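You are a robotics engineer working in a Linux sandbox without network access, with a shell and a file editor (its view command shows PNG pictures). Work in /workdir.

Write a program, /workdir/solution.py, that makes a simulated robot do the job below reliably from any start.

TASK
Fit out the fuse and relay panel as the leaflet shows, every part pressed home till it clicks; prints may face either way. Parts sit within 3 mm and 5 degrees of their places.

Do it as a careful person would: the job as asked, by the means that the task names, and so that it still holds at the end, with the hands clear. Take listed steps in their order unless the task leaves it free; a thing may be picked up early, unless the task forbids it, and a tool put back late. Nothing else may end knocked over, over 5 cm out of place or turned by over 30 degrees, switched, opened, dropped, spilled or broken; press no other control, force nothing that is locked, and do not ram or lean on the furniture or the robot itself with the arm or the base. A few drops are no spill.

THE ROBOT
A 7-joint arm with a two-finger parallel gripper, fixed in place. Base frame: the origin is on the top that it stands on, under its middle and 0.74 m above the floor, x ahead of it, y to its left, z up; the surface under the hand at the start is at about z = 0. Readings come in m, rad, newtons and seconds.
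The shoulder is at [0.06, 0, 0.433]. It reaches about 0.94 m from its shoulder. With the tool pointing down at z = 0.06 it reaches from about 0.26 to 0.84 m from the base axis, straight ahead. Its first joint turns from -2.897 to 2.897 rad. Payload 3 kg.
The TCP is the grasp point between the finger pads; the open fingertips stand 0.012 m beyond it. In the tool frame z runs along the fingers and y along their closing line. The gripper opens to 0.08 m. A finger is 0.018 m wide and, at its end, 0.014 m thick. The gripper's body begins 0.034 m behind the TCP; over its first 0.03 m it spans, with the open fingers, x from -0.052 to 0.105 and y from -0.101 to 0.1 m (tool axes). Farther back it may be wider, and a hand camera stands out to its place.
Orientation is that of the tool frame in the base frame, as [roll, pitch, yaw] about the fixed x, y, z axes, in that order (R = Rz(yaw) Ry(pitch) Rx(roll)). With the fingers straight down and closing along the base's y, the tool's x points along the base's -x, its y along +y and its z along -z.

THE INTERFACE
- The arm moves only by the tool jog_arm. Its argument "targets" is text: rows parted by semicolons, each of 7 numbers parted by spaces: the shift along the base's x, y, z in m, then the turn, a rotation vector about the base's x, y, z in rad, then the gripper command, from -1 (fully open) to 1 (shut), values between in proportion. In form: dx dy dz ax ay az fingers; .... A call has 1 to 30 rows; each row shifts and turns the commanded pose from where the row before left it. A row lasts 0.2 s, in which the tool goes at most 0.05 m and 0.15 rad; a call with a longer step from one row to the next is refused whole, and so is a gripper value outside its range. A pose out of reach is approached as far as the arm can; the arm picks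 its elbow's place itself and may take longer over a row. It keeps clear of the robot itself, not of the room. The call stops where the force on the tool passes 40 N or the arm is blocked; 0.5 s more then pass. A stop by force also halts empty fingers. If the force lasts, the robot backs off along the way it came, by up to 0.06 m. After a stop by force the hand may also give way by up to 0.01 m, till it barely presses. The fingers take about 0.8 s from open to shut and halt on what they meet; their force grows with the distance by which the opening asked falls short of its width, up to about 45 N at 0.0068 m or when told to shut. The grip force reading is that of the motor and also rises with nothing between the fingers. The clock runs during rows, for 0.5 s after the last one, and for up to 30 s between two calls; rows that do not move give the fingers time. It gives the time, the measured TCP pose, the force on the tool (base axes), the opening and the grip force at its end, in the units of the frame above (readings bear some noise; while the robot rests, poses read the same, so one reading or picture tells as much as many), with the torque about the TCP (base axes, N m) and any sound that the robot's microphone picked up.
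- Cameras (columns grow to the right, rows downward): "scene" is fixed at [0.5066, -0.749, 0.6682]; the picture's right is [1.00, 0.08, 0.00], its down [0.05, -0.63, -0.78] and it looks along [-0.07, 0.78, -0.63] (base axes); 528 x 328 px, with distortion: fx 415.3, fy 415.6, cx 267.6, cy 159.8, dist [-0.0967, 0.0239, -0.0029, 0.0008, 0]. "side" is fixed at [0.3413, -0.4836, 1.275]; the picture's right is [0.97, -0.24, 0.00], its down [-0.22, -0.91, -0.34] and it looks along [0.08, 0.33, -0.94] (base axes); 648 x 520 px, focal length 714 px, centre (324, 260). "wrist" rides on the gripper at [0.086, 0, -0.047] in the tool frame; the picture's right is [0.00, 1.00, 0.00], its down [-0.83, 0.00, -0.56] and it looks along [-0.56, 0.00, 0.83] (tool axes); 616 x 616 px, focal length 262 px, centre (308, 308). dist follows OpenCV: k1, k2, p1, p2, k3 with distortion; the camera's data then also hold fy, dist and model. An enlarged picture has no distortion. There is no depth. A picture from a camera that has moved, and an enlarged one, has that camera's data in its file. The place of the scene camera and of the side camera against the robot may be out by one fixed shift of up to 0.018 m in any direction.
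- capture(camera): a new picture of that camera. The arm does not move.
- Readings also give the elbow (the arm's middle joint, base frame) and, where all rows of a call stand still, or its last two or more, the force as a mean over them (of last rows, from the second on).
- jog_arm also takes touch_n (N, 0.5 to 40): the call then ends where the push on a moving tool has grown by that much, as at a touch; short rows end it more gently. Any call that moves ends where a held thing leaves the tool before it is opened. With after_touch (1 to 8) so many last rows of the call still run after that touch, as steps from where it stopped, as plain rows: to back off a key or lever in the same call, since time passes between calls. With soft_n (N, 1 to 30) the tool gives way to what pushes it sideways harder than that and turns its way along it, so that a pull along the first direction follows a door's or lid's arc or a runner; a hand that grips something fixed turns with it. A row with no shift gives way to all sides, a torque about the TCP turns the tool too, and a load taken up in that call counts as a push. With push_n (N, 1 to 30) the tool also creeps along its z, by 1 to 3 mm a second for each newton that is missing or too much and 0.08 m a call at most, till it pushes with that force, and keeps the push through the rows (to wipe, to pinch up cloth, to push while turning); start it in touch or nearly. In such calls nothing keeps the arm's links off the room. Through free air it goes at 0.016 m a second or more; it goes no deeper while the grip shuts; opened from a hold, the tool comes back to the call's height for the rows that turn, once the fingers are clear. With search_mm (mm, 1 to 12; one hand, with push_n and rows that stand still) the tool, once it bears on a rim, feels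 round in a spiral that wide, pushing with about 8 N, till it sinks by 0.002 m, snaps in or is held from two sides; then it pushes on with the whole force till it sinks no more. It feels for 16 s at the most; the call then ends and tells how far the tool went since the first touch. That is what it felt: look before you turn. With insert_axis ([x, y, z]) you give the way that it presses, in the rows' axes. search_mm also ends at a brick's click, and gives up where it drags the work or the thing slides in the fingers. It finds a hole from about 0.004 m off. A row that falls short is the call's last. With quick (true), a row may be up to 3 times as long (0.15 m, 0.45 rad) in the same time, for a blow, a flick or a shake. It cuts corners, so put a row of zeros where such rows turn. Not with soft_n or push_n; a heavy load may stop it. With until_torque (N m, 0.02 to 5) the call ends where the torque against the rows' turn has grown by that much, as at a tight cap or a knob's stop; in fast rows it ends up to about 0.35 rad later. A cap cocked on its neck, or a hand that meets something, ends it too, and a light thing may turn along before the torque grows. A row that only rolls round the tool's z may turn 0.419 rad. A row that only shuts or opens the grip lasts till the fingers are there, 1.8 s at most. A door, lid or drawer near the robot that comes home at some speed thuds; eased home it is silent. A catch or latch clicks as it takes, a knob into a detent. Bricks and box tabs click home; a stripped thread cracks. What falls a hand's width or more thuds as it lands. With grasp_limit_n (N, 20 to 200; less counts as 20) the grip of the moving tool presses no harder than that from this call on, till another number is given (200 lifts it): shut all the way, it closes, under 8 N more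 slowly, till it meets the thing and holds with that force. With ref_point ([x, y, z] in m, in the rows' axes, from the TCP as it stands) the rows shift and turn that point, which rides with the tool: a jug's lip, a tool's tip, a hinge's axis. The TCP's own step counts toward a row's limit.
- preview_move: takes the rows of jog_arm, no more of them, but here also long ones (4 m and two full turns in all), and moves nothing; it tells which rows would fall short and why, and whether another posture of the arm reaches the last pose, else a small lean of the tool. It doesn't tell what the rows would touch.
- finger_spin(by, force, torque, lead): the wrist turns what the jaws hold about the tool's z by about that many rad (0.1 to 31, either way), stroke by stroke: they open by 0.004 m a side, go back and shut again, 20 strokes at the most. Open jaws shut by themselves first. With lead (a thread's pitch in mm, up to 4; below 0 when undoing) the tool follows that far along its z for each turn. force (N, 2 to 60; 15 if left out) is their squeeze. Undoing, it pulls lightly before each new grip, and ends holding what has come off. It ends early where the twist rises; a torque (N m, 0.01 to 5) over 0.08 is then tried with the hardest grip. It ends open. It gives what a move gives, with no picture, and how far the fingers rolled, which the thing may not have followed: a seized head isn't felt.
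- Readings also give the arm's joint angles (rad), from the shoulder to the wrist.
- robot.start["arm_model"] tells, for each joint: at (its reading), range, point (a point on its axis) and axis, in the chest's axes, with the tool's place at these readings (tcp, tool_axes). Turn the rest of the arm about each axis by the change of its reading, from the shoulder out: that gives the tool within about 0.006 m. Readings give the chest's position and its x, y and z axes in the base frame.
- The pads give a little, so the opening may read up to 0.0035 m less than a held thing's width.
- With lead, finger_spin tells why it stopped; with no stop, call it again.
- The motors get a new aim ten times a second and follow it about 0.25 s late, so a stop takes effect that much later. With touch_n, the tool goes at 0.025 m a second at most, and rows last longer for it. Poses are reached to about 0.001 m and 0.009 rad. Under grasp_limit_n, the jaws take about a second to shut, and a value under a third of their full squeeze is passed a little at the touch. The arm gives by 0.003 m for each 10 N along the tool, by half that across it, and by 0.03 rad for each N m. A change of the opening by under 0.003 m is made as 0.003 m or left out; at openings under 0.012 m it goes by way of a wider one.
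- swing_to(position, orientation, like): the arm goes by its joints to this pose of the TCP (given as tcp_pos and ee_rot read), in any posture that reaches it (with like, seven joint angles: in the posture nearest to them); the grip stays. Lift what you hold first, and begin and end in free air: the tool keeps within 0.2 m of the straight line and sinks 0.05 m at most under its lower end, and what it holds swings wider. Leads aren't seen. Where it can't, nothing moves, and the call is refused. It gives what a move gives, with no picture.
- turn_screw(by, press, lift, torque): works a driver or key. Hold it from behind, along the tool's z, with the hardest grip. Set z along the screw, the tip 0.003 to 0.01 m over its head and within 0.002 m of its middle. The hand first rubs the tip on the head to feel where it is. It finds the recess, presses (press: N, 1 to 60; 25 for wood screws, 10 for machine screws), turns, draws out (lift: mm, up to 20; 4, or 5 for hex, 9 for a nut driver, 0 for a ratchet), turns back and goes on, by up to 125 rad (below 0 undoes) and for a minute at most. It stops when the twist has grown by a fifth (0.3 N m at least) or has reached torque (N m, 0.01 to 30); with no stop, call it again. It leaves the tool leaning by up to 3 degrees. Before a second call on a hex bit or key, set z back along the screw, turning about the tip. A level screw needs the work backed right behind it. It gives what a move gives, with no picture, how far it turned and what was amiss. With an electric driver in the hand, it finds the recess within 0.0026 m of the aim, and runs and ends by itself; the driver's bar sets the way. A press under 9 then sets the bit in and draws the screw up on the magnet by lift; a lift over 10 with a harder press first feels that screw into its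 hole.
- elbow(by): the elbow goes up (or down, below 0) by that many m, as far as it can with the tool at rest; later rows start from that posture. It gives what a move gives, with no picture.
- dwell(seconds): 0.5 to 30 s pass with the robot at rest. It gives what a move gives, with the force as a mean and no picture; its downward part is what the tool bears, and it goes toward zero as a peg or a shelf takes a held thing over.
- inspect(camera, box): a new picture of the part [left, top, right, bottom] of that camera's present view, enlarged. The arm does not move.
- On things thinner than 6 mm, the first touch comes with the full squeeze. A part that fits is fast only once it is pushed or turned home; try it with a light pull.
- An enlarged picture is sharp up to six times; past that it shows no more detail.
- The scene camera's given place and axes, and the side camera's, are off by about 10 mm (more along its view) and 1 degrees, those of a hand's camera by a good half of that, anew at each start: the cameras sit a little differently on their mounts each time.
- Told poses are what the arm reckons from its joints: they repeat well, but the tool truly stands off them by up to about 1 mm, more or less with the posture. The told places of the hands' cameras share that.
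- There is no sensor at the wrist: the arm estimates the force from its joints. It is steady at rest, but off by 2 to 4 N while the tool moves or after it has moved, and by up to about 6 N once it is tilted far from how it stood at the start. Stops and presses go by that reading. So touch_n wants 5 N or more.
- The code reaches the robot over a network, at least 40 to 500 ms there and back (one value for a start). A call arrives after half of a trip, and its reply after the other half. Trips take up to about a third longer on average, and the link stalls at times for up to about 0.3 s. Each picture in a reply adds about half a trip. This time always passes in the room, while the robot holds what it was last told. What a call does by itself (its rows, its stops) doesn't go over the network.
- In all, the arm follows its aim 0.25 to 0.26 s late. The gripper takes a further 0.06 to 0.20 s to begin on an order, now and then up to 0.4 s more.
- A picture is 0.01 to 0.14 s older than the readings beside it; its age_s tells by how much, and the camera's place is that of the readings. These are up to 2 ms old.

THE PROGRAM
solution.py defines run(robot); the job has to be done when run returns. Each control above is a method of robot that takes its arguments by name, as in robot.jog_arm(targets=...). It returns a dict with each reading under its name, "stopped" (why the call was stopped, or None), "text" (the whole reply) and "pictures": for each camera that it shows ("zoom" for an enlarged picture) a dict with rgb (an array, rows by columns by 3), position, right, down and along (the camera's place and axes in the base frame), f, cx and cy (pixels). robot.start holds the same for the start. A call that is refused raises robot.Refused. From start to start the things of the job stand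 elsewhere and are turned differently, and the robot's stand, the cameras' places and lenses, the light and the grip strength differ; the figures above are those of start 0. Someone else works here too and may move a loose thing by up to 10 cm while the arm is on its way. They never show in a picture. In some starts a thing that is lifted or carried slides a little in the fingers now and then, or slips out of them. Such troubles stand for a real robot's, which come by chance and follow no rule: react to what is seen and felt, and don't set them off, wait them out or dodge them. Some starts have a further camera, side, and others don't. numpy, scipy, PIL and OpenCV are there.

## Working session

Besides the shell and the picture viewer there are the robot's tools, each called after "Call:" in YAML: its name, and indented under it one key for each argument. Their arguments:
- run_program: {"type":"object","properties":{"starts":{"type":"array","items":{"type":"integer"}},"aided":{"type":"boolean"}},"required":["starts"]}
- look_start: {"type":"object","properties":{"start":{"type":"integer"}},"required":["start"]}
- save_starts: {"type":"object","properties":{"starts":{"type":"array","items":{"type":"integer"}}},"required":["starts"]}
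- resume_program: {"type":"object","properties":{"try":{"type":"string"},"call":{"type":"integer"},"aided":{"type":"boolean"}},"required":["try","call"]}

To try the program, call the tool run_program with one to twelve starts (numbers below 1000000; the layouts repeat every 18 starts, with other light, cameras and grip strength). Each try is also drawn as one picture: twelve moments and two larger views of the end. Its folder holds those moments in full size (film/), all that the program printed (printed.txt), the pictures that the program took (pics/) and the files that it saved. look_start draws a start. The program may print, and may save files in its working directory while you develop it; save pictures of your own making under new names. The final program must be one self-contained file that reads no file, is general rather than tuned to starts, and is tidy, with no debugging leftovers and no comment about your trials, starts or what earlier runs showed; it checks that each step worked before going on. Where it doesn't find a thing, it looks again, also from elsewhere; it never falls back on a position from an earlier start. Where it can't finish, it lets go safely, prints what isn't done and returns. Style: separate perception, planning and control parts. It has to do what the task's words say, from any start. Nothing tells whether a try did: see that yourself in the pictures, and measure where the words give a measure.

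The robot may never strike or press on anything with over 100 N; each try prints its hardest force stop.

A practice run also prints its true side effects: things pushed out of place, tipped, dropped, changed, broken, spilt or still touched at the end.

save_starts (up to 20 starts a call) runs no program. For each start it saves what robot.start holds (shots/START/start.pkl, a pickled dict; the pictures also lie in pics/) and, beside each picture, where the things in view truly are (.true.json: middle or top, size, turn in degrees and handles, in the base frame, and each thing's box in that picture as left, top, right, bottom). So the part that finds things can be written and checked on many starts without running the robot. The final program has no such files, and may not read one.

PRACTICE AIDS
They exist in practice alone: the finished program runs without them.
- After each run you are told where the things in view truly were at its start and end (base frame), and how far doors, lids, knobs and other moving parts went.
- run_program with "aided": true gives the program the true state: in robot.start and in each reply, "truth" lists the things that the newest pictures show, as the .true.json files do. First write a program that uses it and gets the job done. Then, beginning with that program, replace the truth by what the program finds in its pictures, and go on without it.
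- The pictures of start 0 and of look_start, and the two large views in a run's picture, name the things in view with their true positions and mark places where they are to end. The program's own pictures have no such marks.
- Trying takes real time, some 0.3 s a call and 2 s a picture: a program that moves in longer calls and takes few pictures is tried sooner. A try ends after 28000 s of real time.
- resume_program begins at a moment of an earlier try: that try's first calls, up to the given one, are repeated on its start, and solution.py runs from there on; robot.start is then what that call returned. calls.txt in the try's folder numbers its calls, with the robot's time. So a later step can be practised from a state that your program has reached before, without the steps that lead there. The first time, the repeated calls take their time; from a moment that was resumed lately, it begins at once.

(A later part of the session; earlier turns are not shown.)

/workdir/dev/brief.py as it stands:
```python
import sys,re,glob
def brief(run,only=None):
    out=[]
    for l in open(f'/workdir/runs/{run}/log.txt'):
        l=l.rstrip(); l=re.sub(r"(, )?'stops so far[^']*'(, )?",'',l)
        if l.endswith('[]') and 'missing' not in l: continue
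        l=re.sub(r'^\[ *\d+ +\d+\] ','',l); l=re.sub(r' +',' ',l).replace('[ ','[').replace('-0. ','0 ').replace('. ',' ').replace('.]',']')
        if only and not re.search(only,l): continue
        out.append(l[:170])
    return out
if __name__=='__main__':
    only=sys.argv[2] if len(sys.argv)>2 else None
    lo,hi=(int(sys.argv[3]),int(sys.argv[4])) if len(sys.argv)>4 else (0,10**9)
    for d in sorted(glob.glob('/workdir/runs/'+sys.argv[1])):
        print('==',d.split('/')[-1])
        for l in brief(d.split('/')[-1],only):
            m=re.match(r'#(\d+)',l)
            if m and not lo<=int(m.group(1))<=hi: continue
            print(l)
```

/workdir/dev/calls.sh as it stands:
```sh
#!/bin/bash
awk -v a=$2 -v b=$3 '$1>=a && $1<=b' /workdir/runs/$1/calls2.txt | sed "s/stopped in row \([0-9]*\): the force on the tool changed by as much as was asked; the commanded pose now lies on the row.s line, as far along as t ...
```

```bash
cd /workdir/dev; python3 brief.py '035_start75' '.' 60 335 | cut -c1-160; python3 brief.py '035_start85' 'passed|REFUSED' | cut -c1-160;  python3 brief.py '035_start63' '.' 150 166;  python3 brief.py '035_start72' '.' 118 130
```

```text
== 035_start75
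#66 examine starter relay True 0.47 [200.2 67.5 10 ] [0 1 -0] err [0.8 0.6 0.1] tilt 90/90
#66 take starter relay move cost 0.8 lean 0->0 closing [-1 0 -0] [0 5 12.5]
#70 sight 0.53 [0.3 0.2 0 ] -0.4
#71 down 0.0 [0.1 0.1 0 0.1 0 0.1]
#73 took 23.2 of 24.0
#78 set down [150 -160 10]
#86 examine starter relay True 0.47 [150 -159.6 10 ] [0 1 -0] err [0.5 0.5 0.1] tilt 90/90
#86 take starter relay FIT cost 1.0 lean 50->40 closing [1 0 0] [0 5.4 21.5]
#92 sight 0.68 [0 0 0] -0.2
#93 down 0.1 [-1.4 -0.3 0.1 0.1 0.1 -0.2]
#95 took 23.4 of 24.0
#98 swing_to ['stopped: the held thing left the tool; the commanded pose is now the measured one']
#98 travel TROUBLE a swing was stopped
#108 examine starter relay False 0.11 [150 -159.6 10 ] [0 1 -0] err [216.6 -267.6 0.1] tilt 90/90
#147 stock 2 missing [] off []
#154 examine starter relay True 0.47 [-60.2 114.4 10 ] [0 1 0] err [0 0.1 0.1] tilt 90/90
#154 take starter relay move cost 0.8 lean 0->0 closing [1 0 0] [0 8 12]
#158 sight 0.58 [-0.3 -0.2 0 ] -0.1
#159 down 0.0 [-0.7 -0.3 -0.7 0 0.1 -0.1]
#161 took 23.2 of 24.0
#167 set down [50 -200 10]
#176 examine starter relay True 0.40 [50.8 -198.6 10 ] [0 1 -0] err [-0.2 -0.1 0.1] tilt 90/90
#176 take starter relay FIT cost 1.0 lean 52->38 closing [1 0 -0] [0 5.3 21.5]
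#181 sight 0.56 [0.3 -0.3 0 ] 0.0
#182 down 0.1 [-0.9 0.2 0.7 0.1 0.2 0 ]
#184 took 23.4 of 24.0
#185 swing_to ['heard: thud', 'stopped: the held thing left the tool; the commanded pose is now the measured one']
#185 travel TROUBLE a swing was stopped
#194 examine starter relay False 0.06 [51 -198.9 10 ] [0 1 -0] err [53.1 -52.3 -1.9] tilt 90/90
#232 stock 2 missing [] off []
#240 examine starter relay True 0.37 [-6.3 -142 12 ] [-1 0 -0] err [0.4 0.6 0.1] tilt 90/90
#240 take starter relay move cost 0.7 lean 0->0 closing [0 -1 -0] [-3 0 15]
#244 sight TROUBLE the starter relay is not where it was
#254 examine starter relay False 0.09 [-6.3 -142 12 ] [-1 0 -0] err [-85.6 50.6 0.1] tilt 90/90
#292 stock 2 missing [] off []
#298 examine starter relay True 0.39 [79.8 -192.4 12 ] [-1 0 -0] err [0.5 0.3 0.1] tilt 90/90
#298 take starter relay move cost 0.7 lean 0->0 closing [0 -1 -0] [-3 0 15]
#302 sight 0.54 [0.2 0.3 0 ] 0.2
#303 down 0.0 [-0.3 0 -0.2 0.1 0 0.3]
#305 took 19.6 of 20.0
#310 set down [150 -160 12]
#318 examine starter relay True 0.40 [150.4 -159.6 12 ] [-1 0 0] err [0.4 0 0.1] tilt 90/90
#318 take starter relay FIT cost 0.9 lean 50->40 closing [0 1 -0] [-3.4 0 21.5]
#324 sight 0.54 [0.1 -1.3 0 ] 0.2
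#325 down 0.3 [-0.2 -0.2 1.6 0 0.1 0.1]
#327 took 19.4 of 20.0
#332 panel [0.2 0.1 0.2 0 0 0 ]
#334 enter [-0.2 -0.3 0.3] F7
end 453 475032
== 035_start85
#147 jog_arm ['stopped in row 16: the force on the tool passed its limit at 40 N (the readings are from after the stop); the ']
== 035_start63
#152 sight 0.39 [0.1 0.4 0 ] -0.5
#153 down 0.1 [-0.8 0.2 0.9 -0.1 0 0 ]
#155 took 19.5 of 20.0
#160 panel [0 -0.7 0.3 0 0 0 ]
#162 held True [2.2 0 -1.1] [-0.1 -16.1 0.1] err [-0.7 0.2 0.4] tilt 0/0
#163 start TROUBLE the lamp relay slid in the fingers
end 259 469776
== 035_start72
#120 examine lamp relay True 0.39 [175.1 71.8 10 ] [0 1 -0] err [-1.8 0.1 0 ] tilt 90/91
#120 take lamp relay move cost 6.9 lean 0->0 closing [-1 0 -0] [0 5 20]
#126 sight 0.35 [-0.3 0.4 0 ] -0.5
#128 reach_down TROUBLE the fingers met something beside the lamp relay
end 238 471916
```

```bash
cd /workdir/dev; bash calls.sh 035_start85 143 151 260; python3 brief.py '035_start85' '.' 140 157; bash calls.sh 035_start72 123 130 260; python3 brief.py '035_start72' '.' 126 146
```

```text
143 214.4 swing_to {} [0.5793, 0.0434, 0.1461] [-2.812, -0.661, -1.946] F [2.3, 1.3, 0.7] w 0.0275 0.0 q [0.532, 0.564, -0.284, 2.164, -0.88, 0.771, -0.278] [0.52, 0.56, -0.27, 2.16, -0.88, 0.78, -0.27] []
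144 216.3 swing_to {} [0.547, 0.056, 0.125] [-3.14, -0.91, -0.834] F [2.2, -0.9, 2.2] w 0.0275 0.0 q [0.651, 0.552, -0.349, 2.351, -1.724, 0.663, -0.295] [0.66, 0.55, -0.36, 2.35, -1.71, 0.66, -0.3] []
145 218.0 {'0 0 -0.010833 0 0 0 0.325000 x6'} [0.5471, 0.0559, 0.0603] [-3.138, -0.909, -0.839] F [1.4, 0.5, 1.9] w 0.0275 0.1 q [0.627, 0.749, -0.309, 2.238, -1.773, 0.66, -0.162] 0 []
147 221.8 {'0.000014 -0.000007 -0.004444 0 0 -0.001133 0.325000 x18', 'touch_n': 6} [0.5477, 0.0564, 0.0147] [-3.141, -0.907, -0.847] F [0.0, 0.8, -1.0] w 0.0273 0.0 q [0.607, 0.883, -0.281, 2.145, -1.782, 0.665, -0.103] 0 ['FORCE 16']
148 223.2 {'0 0 0 0 0 0 1.000000 x1', 'grasp_limit_n': 200} [0.5477, 0.0563, 0.0147] [-3.14, -0.91, -0.846] F [0.1, 0.7, -0.6] w 0.0194 36.6 q [0.607, 0.883, -0.281, 2.145, -1.782, 0.665, -0.101] 0 []
149 225.1 {'0 0 0.005000 0 0 0 1.000000 x7'} [0.5463, 0.0561, 0.1254] [-3.14, -0.906, -0.845] F [1.2, -0.4, -1.5] w 0.0194 36.0 q [0.634, 0.546, -0.33, 2.351, -1.714, 0.672, -0.302] 0 []
150 227.2 swing_to {} [0.6012, -0.2459, 0.2946] [-2.332, -0.921, -2.288] F [0.7, -0.2, 0.6] w 0.0194 36.4 q [0.391, 0.386, -0.651, 2.211, -1.52, 0.792, -0.182] [0.41, 0.39, -0.67, 2.21, -1.51, 0.79, -0.18] []
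151 230.1 swing_to {} [0.5163, 0.1579, 0.1508] [-2.559, -0.056, -2.47] F [2.1, 0.5, -1.1] w 0.0194 35.8 q [1.265, 0.572, -0.794, 2.428, -0.618, 0.33, 0.463] [1.28, 0.58, -0.8, 2.43, -0.6, 0.32, 0.46] []
== 035_start85
#141 examine lamp relay True 0.33 [151.7 -278.6 12 ] [-1 0 -0] err [0.1 -0.7 -0.1] tilt 90/90
#141 take lamp relay FIT cost 0.9 lean 52->38 closing [0 1 -0] [-3.3 0 21.5]
#146 sight 0.47 [0.1 -0.1 0 ] -0.6
#147 jog_arm ['stopped in row 16: the force on the tool passed its limit at 40 N (the readings are from after the stop); the ']
#147 down 0.6 [-0.8 -0.5 0.9 0.1 0 0 ]
#149 took 19.4 of 20.0
#153 panel [-0.4 0.3 -0.5 0 0 0 ]
#155 held False [-1.5 -0.1 -0.2] [-0.4 3.1 -0.1] err [-0.3 -0.5 -0.3] tilt 0/0
#156 enter [0.2 0.3 -0.5] F9
end 217 470864
123 235.1 swing_to {} [0.6965, -0.2754, 0.22] [-2.949, -0.012, 2.806] F [0.9, 0.6, 0.8] w 0.031 0.0 q [-0.227, 0.707, -0.175, 1.607, -0.106, 0.843, 0.045] [-0.24, 0.7, -0.17, 1.61, -0.11, 0.84, 0.04] []
124 238.0 swing_to {} [0.686, -0.1174, 0.1251] [-3.14, -0.002, 2.17] F [-0.3, 0.7, 0.6] w 0.031 0.0 q [-0.171, 0.737, -0.016, 1.838, 0.019, 0.569, 0.775] [-0.18, 0.74, -0.0, 1.84, -0.0, 0.57, 0.79] []
125 240.1 {'0 0 -0.010833 0 0 0 0.225000 x6'} [0.6866, -0.1173, 0.0604] [-3.14, 0.0, 2.17] F [-0.7, 0.8, 0.7] w 0.031 0.0 q [-0.169, 0.888, -0.016, 1.768, 0.026, 0.487, 0.771] 0 []
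127 244.4 {'-0.000027 0.000053 -0.004444 0 0 -0.000919 0.225000 x14', 'touch_n': 6} [0.6866, -0.1162, 0.0193] [-3.14, -0.002, 2.161] F [-0.6, 0.6, 1.4] w 0.031 0.0 q [-0.166, 0.991, -0.017, 1.703, 0.033, 0.449, 0.777] 0 ["STOP 13"]
128 246.7 {'-0.000545 -0.000524 0.000681 -0.000773 -0.002437 0.001518 0.225000 x6', 'touch_n': 8} [0.6859, -0.1174, 0.0191] [-3.138, -0.002, 2.161] F [-0.8, 1.1, 1.9] w 0.031 0.1 q [-0.166, 0.99, -0.019, 1.705, 0.033, 0.45, 0.777] 0 ["STOP 6"]
129 249.0 {'0 0 0.005000 0 0 0 0.225000 x7'} [0.686, -0.1161, 0.1246] [3.14, 0.003, 2.169] F [0.5, 0.7, -0.2] w 0.031 0.0 q [-0.155, 0.737, -0.028, 1.843, 0.035, 0.56, 0.766] 0 []
130 251.3 swing_to {} [0.6382, -0.2245, 0.1238] [-2.597, -0.437, 0.272] F [0.2, 0.5, -0.8] w 0.031 0.1 q [-0.548, 0.796, 0.037, 1.747, 0.834, 0.942, 1.6] [-0.56, 0.8, 0.05, 1.74, 0.82, 0.94, 1.61] []
== 035_start72
#126 sight 0.35 [-0.3 0.4 0 ] -0.5
#128 reach_down TROUBLE the fingers met something beside the lamp relay
#137 examine lamp relay True 0.35 [174.7 71.8 10 ] [0 1 0] err [-1 0.4 0 ] tilt 90/91
#137 take lamp relay move cost 6.9 lean 0->0 closing [1 0 0] [0 11 14.5]
#144 sight 0.35 [-0.1 0.2 0 ] -0.1
#145 down 0.0 [0.3 0.1 -0.5 0.1 0 0.2]
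end 238 471916
```

```bash
cd /workdir/dev; python3 build.py tail.py; wc -l ../solution.py src/*.py; cat build.py; cat tail.py
```

```text
  2495 ../solution.py
    15 src/00_head.py
   148 src/10_geometry.py
    88 src/15_shape.py
   106 src/20_kit.py
   159 src/30_view.py
   119 src/32_scene.py
   280 src/34_fit.py
   167 src/36_survey.py
    74 src/40_bench.py
   168 src/50_arm.py
    42 src/55_views.py
   342 src/60_holds.py
   113 src/70_driver.py
   241 src/75_looking.py
   261 src/80_handling.py
    27 src/90_job.py
  4845 total
import sys,glob,os
def text(tail=None,skip=()):
    parts=[open(f).read().rstrip('\n') for f in sorted(glob.glob('/workdir/dev/src/*.py')) if not any(s in f for s in skip)]
    if tail: parts.append(open(tail).read().rstrip('\n'))
    return '\n\n\n'.join(parts)+'\n'
if __name__=='__main__':
    open('/workdir/dev/sol.py','w').write(text())
    if len(sys.argv)>1: open('/workdir/solution.py','w').write(text(None if sys.argv[1]=='final' else sys.argv[1]))
import pickle, time, os, resource
LOG = open('log.txt', 'w'); T0 = time.time()
np.set_printoptions(suppress=True, linewidth=200, precision=4)
cv2.setNumThreads(1)
def log(*a): print('[%4.0f %4.0f]' % (time.time() - T0, time.process_time()), *a, file=LOG, flush=True)
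def pack(v):
    return dict(rgb=cv2.imencode('.png', v.rgb)[1], told=v.told, focal=v.focal, centre=v.centre, tool=v.tool, opening=v.opening)
import traceback
NAMES = dict(zip([k.name for k in KIT], ['twenty amp fuse','ten amp fuse','five amp fuse','fifteen amp fuse','seven and a half amp fuse','thirty amp fuse','fuse cover','starter relay','lamp relay','flasher unit','ignition unit','diode block','test port bung']))
TRUTH = {}
CALLS = open('calls2.txt', 'w')
class Spy:
    def __init__(s, robot): s.robot = robot; s.n = 0; s.start = robot.start; s.Refused = robot.Refused
    def __getattr__(s, name):
        f = getattr(s.robot, name)
        def call(**k):
            s.n += 1
            try: r = f(**k)
            except s.Refused as e:
                log('#%d REFUSED' % s.n, name, np.round(k.get('like', 0), 2), e); raise
            for t in r.get('truth') or []: TRUTH[t['name']] = t
            if 'tcp_pos' in r:
                kk = {a: (b.split(';')[0] + ' x%d' % (b.count(';') + 1) if a == 'targets' else b) for a, b in k.items() if a not in ('like', 'position', 'orientation')}
                extra = [l for l in r['text'].splitlines() if l.split(':')[0] not in ('t', 'tcp_pos', 'ee_rot', 'ft_force', 'ft_torque', 'grip_width', 'finger_force', 'joint angles', 'elbow', 'chest position', 'chest axes') and not l.startswith(('joints allow', 'stops so far'))]
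                print(s.n, r['t'], name, kk, r['tcp_pos'], r['ee_rot'], 'F', r['ft_force'], 'w', r['grip_width'], r['finger_force'], 'q', r['joint angles'], np.round(k.get('like', 0), 2).tolist(), extra, file=CALLS, flush=True)
                odd = [l for l in extra if 'changed by as much as was asked' not in l and not l.startswith(('mean', 'heard: snap'))]
                if odd and name in ('jog_arm', 'swing_to'): log('#%d' % s.n, name, [l[:110] for l in odd])
            return r
        return call
def mm(v): return (np.asarray(v) * 1000).round(1)
def vec(F): return np.concatenate([mm(F[:3, 3]), np.degrees(Rotation.from_matrix(F[:3, :3]).as_rotvec()).round(1)])
def centre(shape, F): return apply(F, ((shape.corners.min(0) + shape.corners.max(0)) / 2)[None])[0]
def versus(kind, F):
    t = TRUTH.get(NAMES[kind.name])
    return '' if t is None else 'err %s tilt %.0f/%s' % (mm(centre(kind.shape, F) - t['centre']), np.degrees(np.arccos(np.clip(F[2, 2], -1, 1))), t.get('tilt'))
def wrap(cls, name, after=None, before=None):
    f = getattr(cls, name)
    def g(s, *a, **k):
        if before: before(s, *a, **k)
        try: r = f(s, *a, **k)
        except Trouble as e:
            if not hasattr(e, 'seen'): log('#%d  %s TROUBLE' % (SPY.n, name), e)
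            e.seen = 1; raise
        except Exception:
            log('#%d  %s CRASH' % (SPY.n, name), traceback.format_exc()[-700:]); raise
        if after: after(s, r, *a, **k)
        return r
    setattr(cls, name, g)
_zoom = Driver.zoom
RECENT = []
def zoom(s, *a):
    s.last = _zoom(s, *a); RECENT.append(pack(s.last)); del RECENT[:-24]; return s.last
Driver.zoom = zoom
def keep(tag, s, kind, F, count=1):
    pickle.dump(dict(tag=tag, kind=kind and kind.name, F=F, view=RECENT[-1], views=RECENT[-count:], error=s.driver.mount.error, table=s.bench.table, truth=kind and TRUTH.get(NAMES[kind.name])), open('shot_%03d_%s.pkl' % (SPY.n, tag), 'wb'))
LAST = {}
def spy_fn(name):
    f = globals()[name]
    def g(*a, **k):
        LAST[name + '_args'] = a; LAST[name] = f(*a, **k); return LAST[name]
    globals()[name] = g
for _n in ('pinpoint', 'slide_in_hand', 'refit'): spy_fn(_n)
wrap(Scout, 'travel'); wrap(Scout, 'find'); wrap(Scout, 'survey', lambda s, r: log('#%d surveyed' % SPY.n, vec(s.driver.mount.error)))
def stock(s, r, *a):
    log('#%d stock' % SPY.n, len(s.bench.boards), 'missing', [k.name for k in KIT if k not in s.bench.parts], 'off', [k.name for k, F in s.bench.parts.items() if NAMES[k.name] in TRUTH and norm(centre(k.shape, F) - TRUTH[NAMES[k.name]]['centre']) > 0.012])
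    keep('stock', s, None, None, len(a[0])); state(s)
wrap(Scout, 'take_stock', stock); wrap(Scout, 'doubt', None, lambda s, k: log('#%d DOUBT' % SPY.n, k.name))
def examined(s, r, k, bar):
    if k not in s.bench.parts: return
    log('#%d examine' % SPY.n, k.name, r, '%.2f' % LAST['pinpoint'][0], mm(middle(k.shape, inv(s.bench.panel) @ s.bench.parts[k])), s.bench.parts[k][2, :3].round(2), versus(k, s.bench.parts[k]))
    keep('examine', s, k, (LAST['pinpoint_args'][3], s.bench.parts[k]), len(LAST['pinpoint_args'][2]))
wrap(Scout, 'examine', examined)
wrap(Scout, 'sight', lambda s, r, k: log('#%d  sight %.2f' % (SPY.n, LAST['refit'][0]), mm(middle(k.shape, r @ s.bench.parts[k]) - middle(k.shape, s.bench.parts[k])), vec(r)[5]))
wrap(Scout, 'sight_panel', lambda s, r: log('#%d  panel' % SPY.n, vec(inv(s.bench.panel @ pose(Z * DECK)) @ r @ s.bench.panel @ pose(Z * DECK))))
wrap(Scout, 'has_slid', lambda s, r, k, l: (log('#%d  held' % SPY.n, r, mm(LAST['slide_in_hand'][0]), (LAST['slide_in_hand'][1] / DEG).round(1), versus(k, s.driver.last.tool @ inv(l))), keep('held', s, k, s.driver.last.tool @ inv(l))))
wrap(Fitter, 'reach_down', lambda s, r, k, way: log('#%d  down' % SPY.n, mm(r[2, 3] - way.tool[2, 3]), vec(inv(r) @ s.driver.tool)))
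wrap(Fitter, 'come_over')
wrap(Fitter, 'take', lambda s, r, k, h: log('#%d  took %.1f of %.1f' % (SPY.n, h.held * 1000, h.width * 1000)), lambda s, k, h: log('#%d take' % SPY.n, k.name, 'move' if h.rest is not None else 'FIT', 'cost %.1f lean %.0f->%.0f' % (h.cost, lean_of(h.tool) / DEG, lean_of(h.leave.tool) / DEG), 'closing', h.local[:3, 1].round(), mm(h.local[:3, 3])))
wrap(Fitter, 'slide', lambda s, r, k, h: log('#%d  slid to' % SPY.n, mm(middle(k.shape, inv(s.bench.panel) @ h.rest))), lambda s, k, h: log('#%d slide' % SPY.n, k.name, 'lean %.0f' % (lean_of(h.tool) / DEG), mm(h.slide[-1])))
wrap(Fitter, 'start'); wrap(Fitter, 'set_down', lambda s, r, k, h, w: log('#%d  set down' % SPY.n, '' if h.rest is None or w is h.take else mm(middle(k.shape, inv(s.bench.panel) @ h.rest)))); wrap(Fitter, 'make_ready')
FEELS = []
wrap(Driver, 'feel', lambda s, r, near, goal, force: FEELS.append((r, s.tool, s.force[2], s.clicks)))
wrap(Driver, 'search', lambda s, r, w: FEELS.append(('S', s.tool, s.force[2], s.clicks)))
_enter = Fitter.enter
def enter(s, kind, tool):
    del FEELS[:]; c = s.driver.clicks
    try: _enter(s, kind, tool)
    finally: log('#%d  enter' % SPY.n, *['%s%s F%.0f%s' % ({True: '!', False: '', 'S': 'S'}[r], mm((t[:3, 3] - tool[:3, 3]) @ np.transpose([unit(np.cross(tool[:3, 1], Z)), tool[:3, 1], Z])), f, 'c' * (k - c)) for r, t, f, k in FEELS])
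Fitter.enter = enter
_push_on = Fitter.push_on
def push_on(s, tool):
    del FEELS[:]; c = s.driver.clicks
    try: _push_on(s, tool)
    finally: log('#%d  push' % SPY.n, *['%s%s F%.0f%s' % ('!' * r, mm((t[:3, 3] - tool[:3, 3]) @ np.transpose([unit(np.cross(tool[:3, 1], Z)), tool[:3, 1], Z])), f, 'c' * (k - c)) for r, t, f, k in FEELS], s.driver.force)
Fitter.push_on = push_on
_press = Fitter.press
def press(s, kind, c):
    del FEELS[:]
    try: _press(s, kind, c); log('#%d DONE' % SPY.n, kind.name)
    except Trouble as e: log('#%d  press TROUBLE' % SPY.n, e); raise
    finally: log('#%d  press' % SPY.n, *['%s%.1f F%.0f%s' % ('!' * r, 1000 * (t[2, 3] - 0.012 - (s.bench.home(kind)[2, 3] + kind.shape.corners[:, 2].max())), f, 'c' * (k - c)) for r, t, f, k in FEELS])
Fitter.press = press
def state(s):
    b = s.bench
    pickle.dump(dict(n=SPY.n, panel=b.panel, table=b.table, leaflet=b.leaflet, boards=b.boards, parts={k.name: f for k, f in b.parts.items()}, fitted=[k.name for k in b.fitted], error=s.driver.mount.error, told=s.driver.mount.told(), joints=s.driver.joints, start={k: v for k, v in SPY.start.items() if k != 'pictures'}), open('state_%03d.pkl' % SPY.n, 'wb'))
wrap(Fitter, 'planner', None, state)
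_run = run
def run(robot):
    global SPY
    SPY = Spy(robot)
    try: _run(SPY)
    except Exception: log(traceback.format_exc()[-900:])
    log('end', SPY.n, resource.getrusage(0).ru_maxrss)
```

```bash
cd /workdir/dev; cat src/00_head.py src/10_geometry.py src/15_shape.py src/20_kit.py
```

```text
"""Fits out the fuse and relay panel."""
import contextlib
import copy
import itertools

import cv2
import numpy as np
from numpy.linalg import inv, norm
from scipy import ndimage
from scipy.optimize import least_squares
from scipy.spatial import ConvexHull
from scipy.spatial.transform import Rotation

MM = 0.001
DEG = np.pi / 180
# ======================================================================================
# Geometry
# ======================================================================================

X, Y, Z = np.eye(3)
CORNERS = np.array(list(itertools.product((-1, 1), repeat=3)), float)


def unit(v):
    v = np.asarray(v, float)
    return v / np.linalg.norm(v, axis=-1, keepdims=True)


def pose(place=(0, 0, 0), axes=np.eye(3)):
    """A 4 x 4 pose, or a stack of them."""
    place, axes = np.asarray(place, float), np.asarray(axes, float)
    result = np.zeros(np.broadcast_shapes(place.shape[:-1], axes.shape[:-2]) + (4, 4))
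    result[..., :3, :3], result[..., :3, 3], result[..., 3, 3] = axes, place, 1
    return result


def turn(vector):
    """The pose that turns by a rotation vector, or a stack of them."""
    vector = np.asarray(vector, float)
    axes = Rotation.from_rotvec(vector.reshape(-1, 3)).as_matrix()
    return pose(axes=axes.reshape(vector.shape[:-1] + (3, 3)))


def flat_pose(x, y, yaw, z=0.0):
    return pose((x, y, z)) @ turn(Z * yaw)


def raised(frame, height):
    return pose(Z * height) @ frame


def nudged(frame, step):
    """The frame after a shift step[:3] and a turn step[3:], both in its own axes."""
    step = np.asarray(step, float)
    return frame @ pose(step[..., :3]) @ turn(step[..., 3:])


def apply(frame, points):
    return points @ np.swapaxes(frame[..., :3, :3], -1, -2) + frame[..., None, :3, 3]


def difference(goal, frame):
    """The shift and the rotation vector, in base axes, that take frame to goal."""
    spin = goal[..., :3, :3] @ np.swapaxes(frame[..., :3, :3], -1, -2)
    return goal[..., :3, 3] - frame[..., :3, 3], Rotation.from_matrix(spin).as_rotvec()


def swing_between(start, end):
    """The rotation vector of the shortest turn from one direction to another."""
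    across = np.cross(unit(start), unit(end))
    return across / max(norm(across), 1e-9) * np.arctan2(norm(across), unit(start) @ unit(end))


def heading(vector):
    return np.arctan2(vector[..., 1], vector[..., 0])


def wrapped(angle):
    return (angle + np.pi) % (2 * np.pi) - np.pi


class Boxes:
    """A set of oriented boxes."""

    def __init__(self, frames=(), halves=()):
        self.frames = np.array(frames, float).reshape(-1, 4, 4)
        self.halves = np.array(halves, float).reshape(-1, 3)

    @classmethod
    def spanning(cls, *spans):
        """Boxes along the axes, each given as x0, x1, y0, y1, z0, z1 in millimetres."""
        spans = np.array(spans, float).reshape(-1, 3, 2) * MM
        return cls(pose(spans.mean(2)), np.abs(spans[..., 1] - spans[..., 0]) / 2)

    def __add__(self, other):
        return Boxes(np.concatenate([self.frames, other.frames]),
                     np.concatenate([self.halves, other.halves]))

    def __getitem__(self, which):
        return Boxes(self.frames[which], self.halves[which])

    def __len__(self):
        return len(self.halves)

    def at(self, frame):
        return Boxes(frame @ self.frames, self.halves)

    def grown(self, margin):
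        return Boxes(self.frames, self.halves + margin)

    def corners(self):
        return apply(self.frames, CORNERS * self.halves[:, None])

    def distances(self, points):
        """From each of the points (..., 3) to each box."""
        local = np.einsum('...i,mij->...mj', points, self.frames[:, :3, :3], optimize=True)
        local -= np.einsum('mi,mij->mj', self.frames[:, :3, 3], self.frames[:, :3, :3])
        return np.linalg.norm(np.maximum(np.abs(local) - self.halves, 0), axis=-1)

    def near(self, place, reach):
        return self[self.distances(place) < reach]

    def crossings(self, points, rays):
        """How far along each ray its line enters and leaves each box; it enters later if it misses."""
        axes = self.frames[:, :3, :3].transpose(1, 0, 2).reshape(3, -1)
        local = (points @ axes).reshape(len(points), len(self), 3) - np.einsum(
            'mi,mij->mj', self.frames[:, :3, 3], self.frames[:, :3, :3])
        slope = 1 / ((rays @ axes).reshape(len(rays), len(self), 3) + 1e-12)
        middle, spread = -local * slope, self.halves * np.abs(slope)
        return (middle - spread).max(axis=2), (middle + spread).min(axis=2)

    def block(self, points, rays):
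        """Which of the rays from the points meet a box."""
        enter, leave = self.crossings(points, rays)
        return np.any((enter < leave) & (leave > 0), axis=1)

    def clearance(self, body, frames, horizon=0.03):
        """The least gap between these boxes and the boxes of body, at each of its frames."""
        if len(frames) > 300:
            return np.concatenate([self.clearance(body, some, horizon) for some in np.array_split(frames, 2)])
        moved = frames[:, None] @ body.frames
        result = np.full(len(frames), horizon)
        radius = np.linalg.norm(body.halves, axis=1)
        n, k, m = np.nonzero(self.distances(moved[..., :3, 3]) - radius[:, None] < horizon)
        np.minimum.at(result, n, box_gaps(moved[n, k], body.halves[k], self.frames[m], self.halves[m]))
        return result


def box_gaps(frame_a, half_a, frame_b, half_b):
    """The widest gap along a separating axis for pairs of boxes; below zero where they overlap."""
    back = np.swapaxes(frame_a[:, :3, :3], 1, 2)
    spin = back @ frame_b[:, :3, :3]
    shift = np.einsum('nij,nj->ni', back, frame_b[:, :3, 3] - frame_a[:, :3, 3])
    size = np.abs(spin)
    faces_a = np.abs(shift) - half_a - np.einsum('nij,nj->ni', size, half_b)
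    faces_b = np.abs(np.einsum('ni,nij->nj', shift, spin)) - half_b - np.einsum('ni,nij->nj', half_a, size)
    one, two = [1, 2, 0], [2, 0, 1]
    edges = (np.abs(shift[:, two, None] * spin[:, one] - shift[:, one, None] * spin[:, two])
             - half_a[:, one, None] * size[:, two] - half_a[:, two, None] * size[:, one]
             - half_b[:, None, one] * size[:, :, two] - half_b[:, None, two] * size[:, :, one])
    sine = np.sqrt(np.maximum(1 - spin ** 2, 1e-12))
    edges = np.where(sine > 0.02, edges / sine, -1).reshape(-1, 9)
    return np.concatenate([faces_a, faces_b, edges], axis=1).max(axis=1)
class Shape:
    """A thing made of convex pieces, each given by its corners, and points along their edges."""

    def __init__(self, body, pins=(), spacing=2 * MM):
        pieces = [*body, *pins]
        hulls = [ConvexHull(corners) for corners in pieces]
        self.planes = [np.unique(hull.equations.round(7), axis=0) for hull in hulls]
        self.solid = Boxes.spanning(*[np.transpose([hull.min_bound, hull.max_bound]) / MM for hull in hulls])
        self.body, self.corners = self.solid[:len(body)], np.concatenate(pieces)
        low, high = np.concatenate(body).min(axis=0), np.concatenate(body).max(axis=0)
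        self.size, self.middle = high - low, (low + high) / 2
        rows = [(*row, n >= len(body)) for n, hull in enumerate(hulls) for row in edge_points(hull, spacing)]
        points, _, ones, twos, _ = map(np.array, zip(*rows))
        probes = points + unit(ones + twos) * 0.15 * MM
        free = np.all([np.any(probes @ planes[:, :3].T + planes[:, 3] > 0, axis=1) for planes in self.planes], axis=0)
        self.points, self.alongs, self.ones, self.twos, self.on_pin = (np.array(item)[free] for item in zip(*rows))
        self.sharp = (np.sum(self.ones * self.twos, axis=1) < 0.9) & ~self.on_pin

    def bearing(self, axis):
        """The middle and the half sides of the patch that a finger bears on, as it closes along an axis."""
        heights = self.corners @ np.abs(axis)
        patch = self.corners[heights < heights.min() + 0.6 * MM]
        return (patch.max(axis=0) + patch.min(axis=0)) / 2, np.maximum(np.ptp(patch, axis=0) / 2, 1.2 * MM)

    def edges(self, eye):
        """The edges seen from an eye: places, directions along and across, which are outlines, which pins."""
        rays = unit(eye - self.points)
        one, two = np.sum(self.ones * rays, axis=1) > 0, np.sum(self.twos * rays, axis=1) > 0
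        seen = np.flatnonzero(((one != two) | (one & self.sharp)) & (np.abs(np.sum(self.alongs * rays, axis=1)) < 0.93))
        rays, places, alongs = rays[seen], self.points[seen], self.alongs[seen]
        outward, across = unit(self.ones + self.twos)[seen], unit(np.cross(alongs, rays))
        across *= np.sign(np.sum(across * outward, axis=1))[:, None]
        rim = (one != two)[seen]
        probes = places + (across * rim[:, None] + outward) * 0.1 * MM
        bare = np.ones(len(seen), bool)
        for planes in self.planes:
            slope = rays @ planes[:, :3].T + 1e-12
            reach = -(probes @ planes[:, :3].T + planes[:, 3]) / slope
            enter, leave = np.where(slope < 0, reach, -1).max(axis=1), np.where(slope > 0, reach, 1).min(axis=1)
            rim &= enter > leave
            bare &= (enter > leave) | (leave < 0)
        return places[bare], alongs[bare], across[bare], rim[bare], self.on_pin[seen][bare]


class ClearBox(Shape):
    """A long, clear box, of which only the face toward the eye shows well."""

    def edges(self, eye):
        toward = (eye - self.middle) * [0, 1, 1]
        facing = np.sign(toward) * (np.arange(3) == np.abs(toward).argmax())
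        seen = (self.ones + self.twos) @ facing > 0.9
        places, alongs, outward = self.points[seen], self.alongs[seen], (self.ones + self.twos)[seen] - facing
        across = unit(np.cross(alongs, eye - places))
        across *= np.sign(np.sum(across * outward, axis=1))[:, None]
        return places, alongs, across, np.ones(len(places), bool), np.zeros(len(places), bool)


def edge_points(hull, spacing):
    """Points on a hull's edges, each with the edge's direction and the normals of its two faces."""
    normals = hull.equations[:, :3]
    for face, corner in np.ndindex(len(normals), 3):
        other = hull.neighbors[face, corner]
        if face < other and normals[face] @ normals[other] < 0.999:
            a, b = hull.points[np.delete(hull.simplices[face], corner)]
            count = int(norm(b - a) / spacing + 0.3)
            for n in range(count):
                yield a + (b - a) * (n + 0.5) / count, unit(b - a), normals[face], normals[other]


def cuboid(width, depth, low, high, x=0.0, y=0.0):
    """Corners, from sizes in millimetres."""
    return (CORNERS * [width, depth, high - low] / 2 + [x, y, (low + high) / 2]) * MM


def bevelled(width, depth, low, high, bevel):
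    return np.concatenate([cuboid(width, depth - 2 * bevel, low + bevel, high - bevel),
                           cuboid(width - 2 * bevel, depth, low + bevel, high - bevel),
                           cuboid(width - 2 * bevel, depth - 2 * bevel, low, high)])


def blade(width, length, x, y):
    return np.concatenate([cuboid(width, 0.7, 2 - length, 0, x, y), cuboid(width - 1.7, 0.7, -length, 0, x, y)])


def turned(*rings):
    """Corners of a round piece, from the radius and the height of each ring in millimetres."""
    angles = np.arange(24) * np.pi / 12
    return np.array([(r * np.cos(a), r * np.sin(a), z) for r, z in rings for a in angles]) * MM
# ======================================================================================
# The kit. The panel's frame lies on the table under its middle; x runs along the fuse
# row toward the test port and y toward the relay row.
# ======================================================================================

DECK = 35 * MM

# The white words on the panel: where their ink is centred, and its spread along x and y.
LABELS = np.array([
    (-72.45, 11.56, 5.34, 1.16), (-33.93, 11.46, 4.31, 1.04), (5.98, 8.34, 5.76, 1.11),
    (58.80, 10.49, 8.08, 1.17), (51.65, -33.05, 5.50, 1.23), (78.74, -33.81, 3.96, 1.22),
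    (-73.12, -46.43, 2.54, 1.98), (-54.18, -45.81, 2.00, 2.09), (-35.21, -46.12, 2.53, 2.07),
    (-16.29, -46.25, 2.66, 2.05), (2.89, -46.25, 2.86, 2.03), (21.67, -46.18, 2.96, 2.00)]) * MM

PANEL = Boxes.spanning(
    (-111.5, 111.5, -62, 62, 0, 8), (-93.7, 93.7, -51.8, 51.8, 0, 35), (-82.5, 31.5, -36, -10, 0, 37.3),
    (-87, -57, 15, 41, 0, 45.5), (-49, -19, 15, 41, 0, 45.5), (-10, 22, 12, 44, 0, 45.5),
    (33, 85, 14, 42, 0, 45.5), (40, 64, -29.5, -10.5, 0, 45.5),
    (94, 110, -42, 58, 0, 22), (56, 100, 50, 67, 0, 28),
    *[(x - 5, x + 5, y - 5, y + 5, 0, 13) for x in (-104, 104) for y in (-54, 54)])

# The leaflet's frame lies under the middle of its foot.
PAGE = Shape([apply(turn(-X * 29 * DEG), cuboid(421, 2, 3, 304, y=1))], (), 12 * MM)
LEAFLET = Boxes.spanning((-213, 213, -2, 170, 0, 306)).at(turn(-X * 29 * DEG))

BOARDS = [Shape([cuboid(170, 140, 0, 8)] + [cuboid(*size, 7.5, height, *place) for size, place in holders], (), 6 * MM)
          for height, holders in (
              (17, [((11.5, 23.3), (x, y)) for x in (-55, 0, 55) for y in (-1, -45)]),
              (19, [((47.6, 23.6), (-40, 36)), ((27.6, 27.6), (50, 36)), ((15.5, 15.5), (8, 0)),
                    ((25.6, 21.6), (-55, -42)), ((19.6, 14.6), (0, -42)), ((25.6, 21.6), (55, -42))]))]


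class Kind:
    """A part of the kit. Its frame lies where its pins leave it, with z toward its head.

    It meets its socket at the height entry over its home, and is well started at the height proud.
    There it is let go; only the bung, which would topple, stays in the fingers until it is home.
    """

    def __init__(self, name, shape, hue, home, entry, proud, faintest):
        self.name, self.shape, self.hue, self.faintest = name, shape, np.array(hue), faintest
        self.entry, self.proud = entry * MM, proud * MM
        self.parting = 0 if shape is BUNG else self.proud
        self.home = flat_pose(home[0] * MM, home[1] * MM, home[3] * DEG, home[2] * MM)


def block(width, depth, height, blades, bevel=1.0):
    """A relay or the like, with blades at these places across its depth."""
    return Shape([bevelled(width, depth, 0, height, bevel)], [blade(6.3, 9, 0, y) for y in blades], 2.5 * MM)


FUSE = Shape([bevelled(19.1, 5, 9.7, 12.5, 0.5), bevelled(18.4, 4.2, 0, 10.2, 0.5)],
             [blade(5.3, 6.5, x, 0) for x in (-4.65, 4.65)], 1.6 * MM)
RELAY = block(24, 20, 28, (-4.8, 4.8))
BUNG = Shape([turned((8.5, 0), (8.5, 11.1), (7, 13.3)), turned((4.5, 0), (4.5, -6.5), (3.3, -8))], (), 1.5 * MM)
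COVER = ClearBox([cuboid(121, 33, 0, 20)], (), 3 * MM)

# In the order of the leaflet's steps, the fuses of each step from the middle of the row outward,
# which leaves the leaning hand room. A hue is log(red / green) and log(blue / green), less the table's.
KIT = [
    Kind('20 A fuse', FUSE, (0.2, -2.0), (-35, -23, 36.2, 90), 7.6, 4, 0.28),
    Kind('10 A fuse', FUSE, (1.41, -0.01), (-54, -23, 36.2, 90), 7.6, 4, 0.28),
    Kind('5 A fuse', FUSE, (0.08, -0.16), (-73, -23, 36.2, 90), 7.6, 4, 0.28),
    Kind('15 A fuse', FUSE, (-0.68, 0.84), (-16, -23, 36.2, 90), 7.6, 4, 0.28),
    Kind('7.5 A fuse', FUSE, (0.38, -0.35), (3, -23, 36.2, 90), 7.6, 4, 0.28),
    Kind('30 A fuse', FUSE, (-1.01, -0.49), (22, -23, 36.2, 90), 7.6, 4, 0.28),
    Kind('fuse cover', COVER, (-0.1, 0.12), (-25.5, -23, 35, 0), 14, 1, 0.055),
    Kind('starter relay', RELAY, (0.77, -0.97), (-72, 28, 35, 0), 10.5, 5, 0.2),
    Kind('lamp relay', RELAY, (-0.06, 0.14), (-34, 28, 35, 0), 10.5, 5, 0.13),
    Kind('flasher unit', block(26, 26, 34, (-5.8, 5.8), 1.5), (-0.02, 0.08), (6, 28, 35, 0), 10.5, 5, 0.13),
    Kind('ignition unit', block(46, 22, 42, (-4.6, 0, 4.6)), (-0.6, 0.81), (59, 28, 35, 0), 10.5, 5, 0.22),
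    Kind('diode block', block(18, 13, 26, (-2.85, 2.85)), (-0.95, -0.47), (52, -20, 35, 0), 10.5, 5, 0.22),
    Kind('test port bung', BUNG, (1.2, 0.02), (79, -20, 35, 0), 8, 4, 0.25)]
GREY = np.array([-0.06, 0.14])


def middle(shape, frame):
    return frame[..., :3, :3] @ shape.middle + frame[..., :3, 3]


def moved(shape, frame, move):
    """A shape's pose after a move about its middle, in its own axes."""
    return nudged(frame @ pose(shape.middle), move) @ pose(-shape.middle)


def squared(shape, frame):
    """The same pose, with a round part rolled so that its x is level."""
    return frame @ turn(Z * (heading(frame[2, :2]) - np.pi / 2)) if shape is BUNG else frame


def underside(shape, frame):
    return apply(frame, shape.corners)[:, 2].min()


def lowered(shape, frame, floor):
    return pose(Z * (floor - underside(shape, frame))) @ frame


def laid(shape, frame, floor):
    """The pose nearest to a given one at which a shape rests on a level floor."""
    frame = squared(shape, frame)
    up = frame[2, :3]
    face = np.sign(up) * (np.arange(3) == np.abs(up).argmax())
    if shape is FUSE and face[1]:
        face = face + 0.042 * Z
    return lowered(shape, moved(shape, frame, [0, 0, 0, *swing_between(face, up)]), floor)
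```

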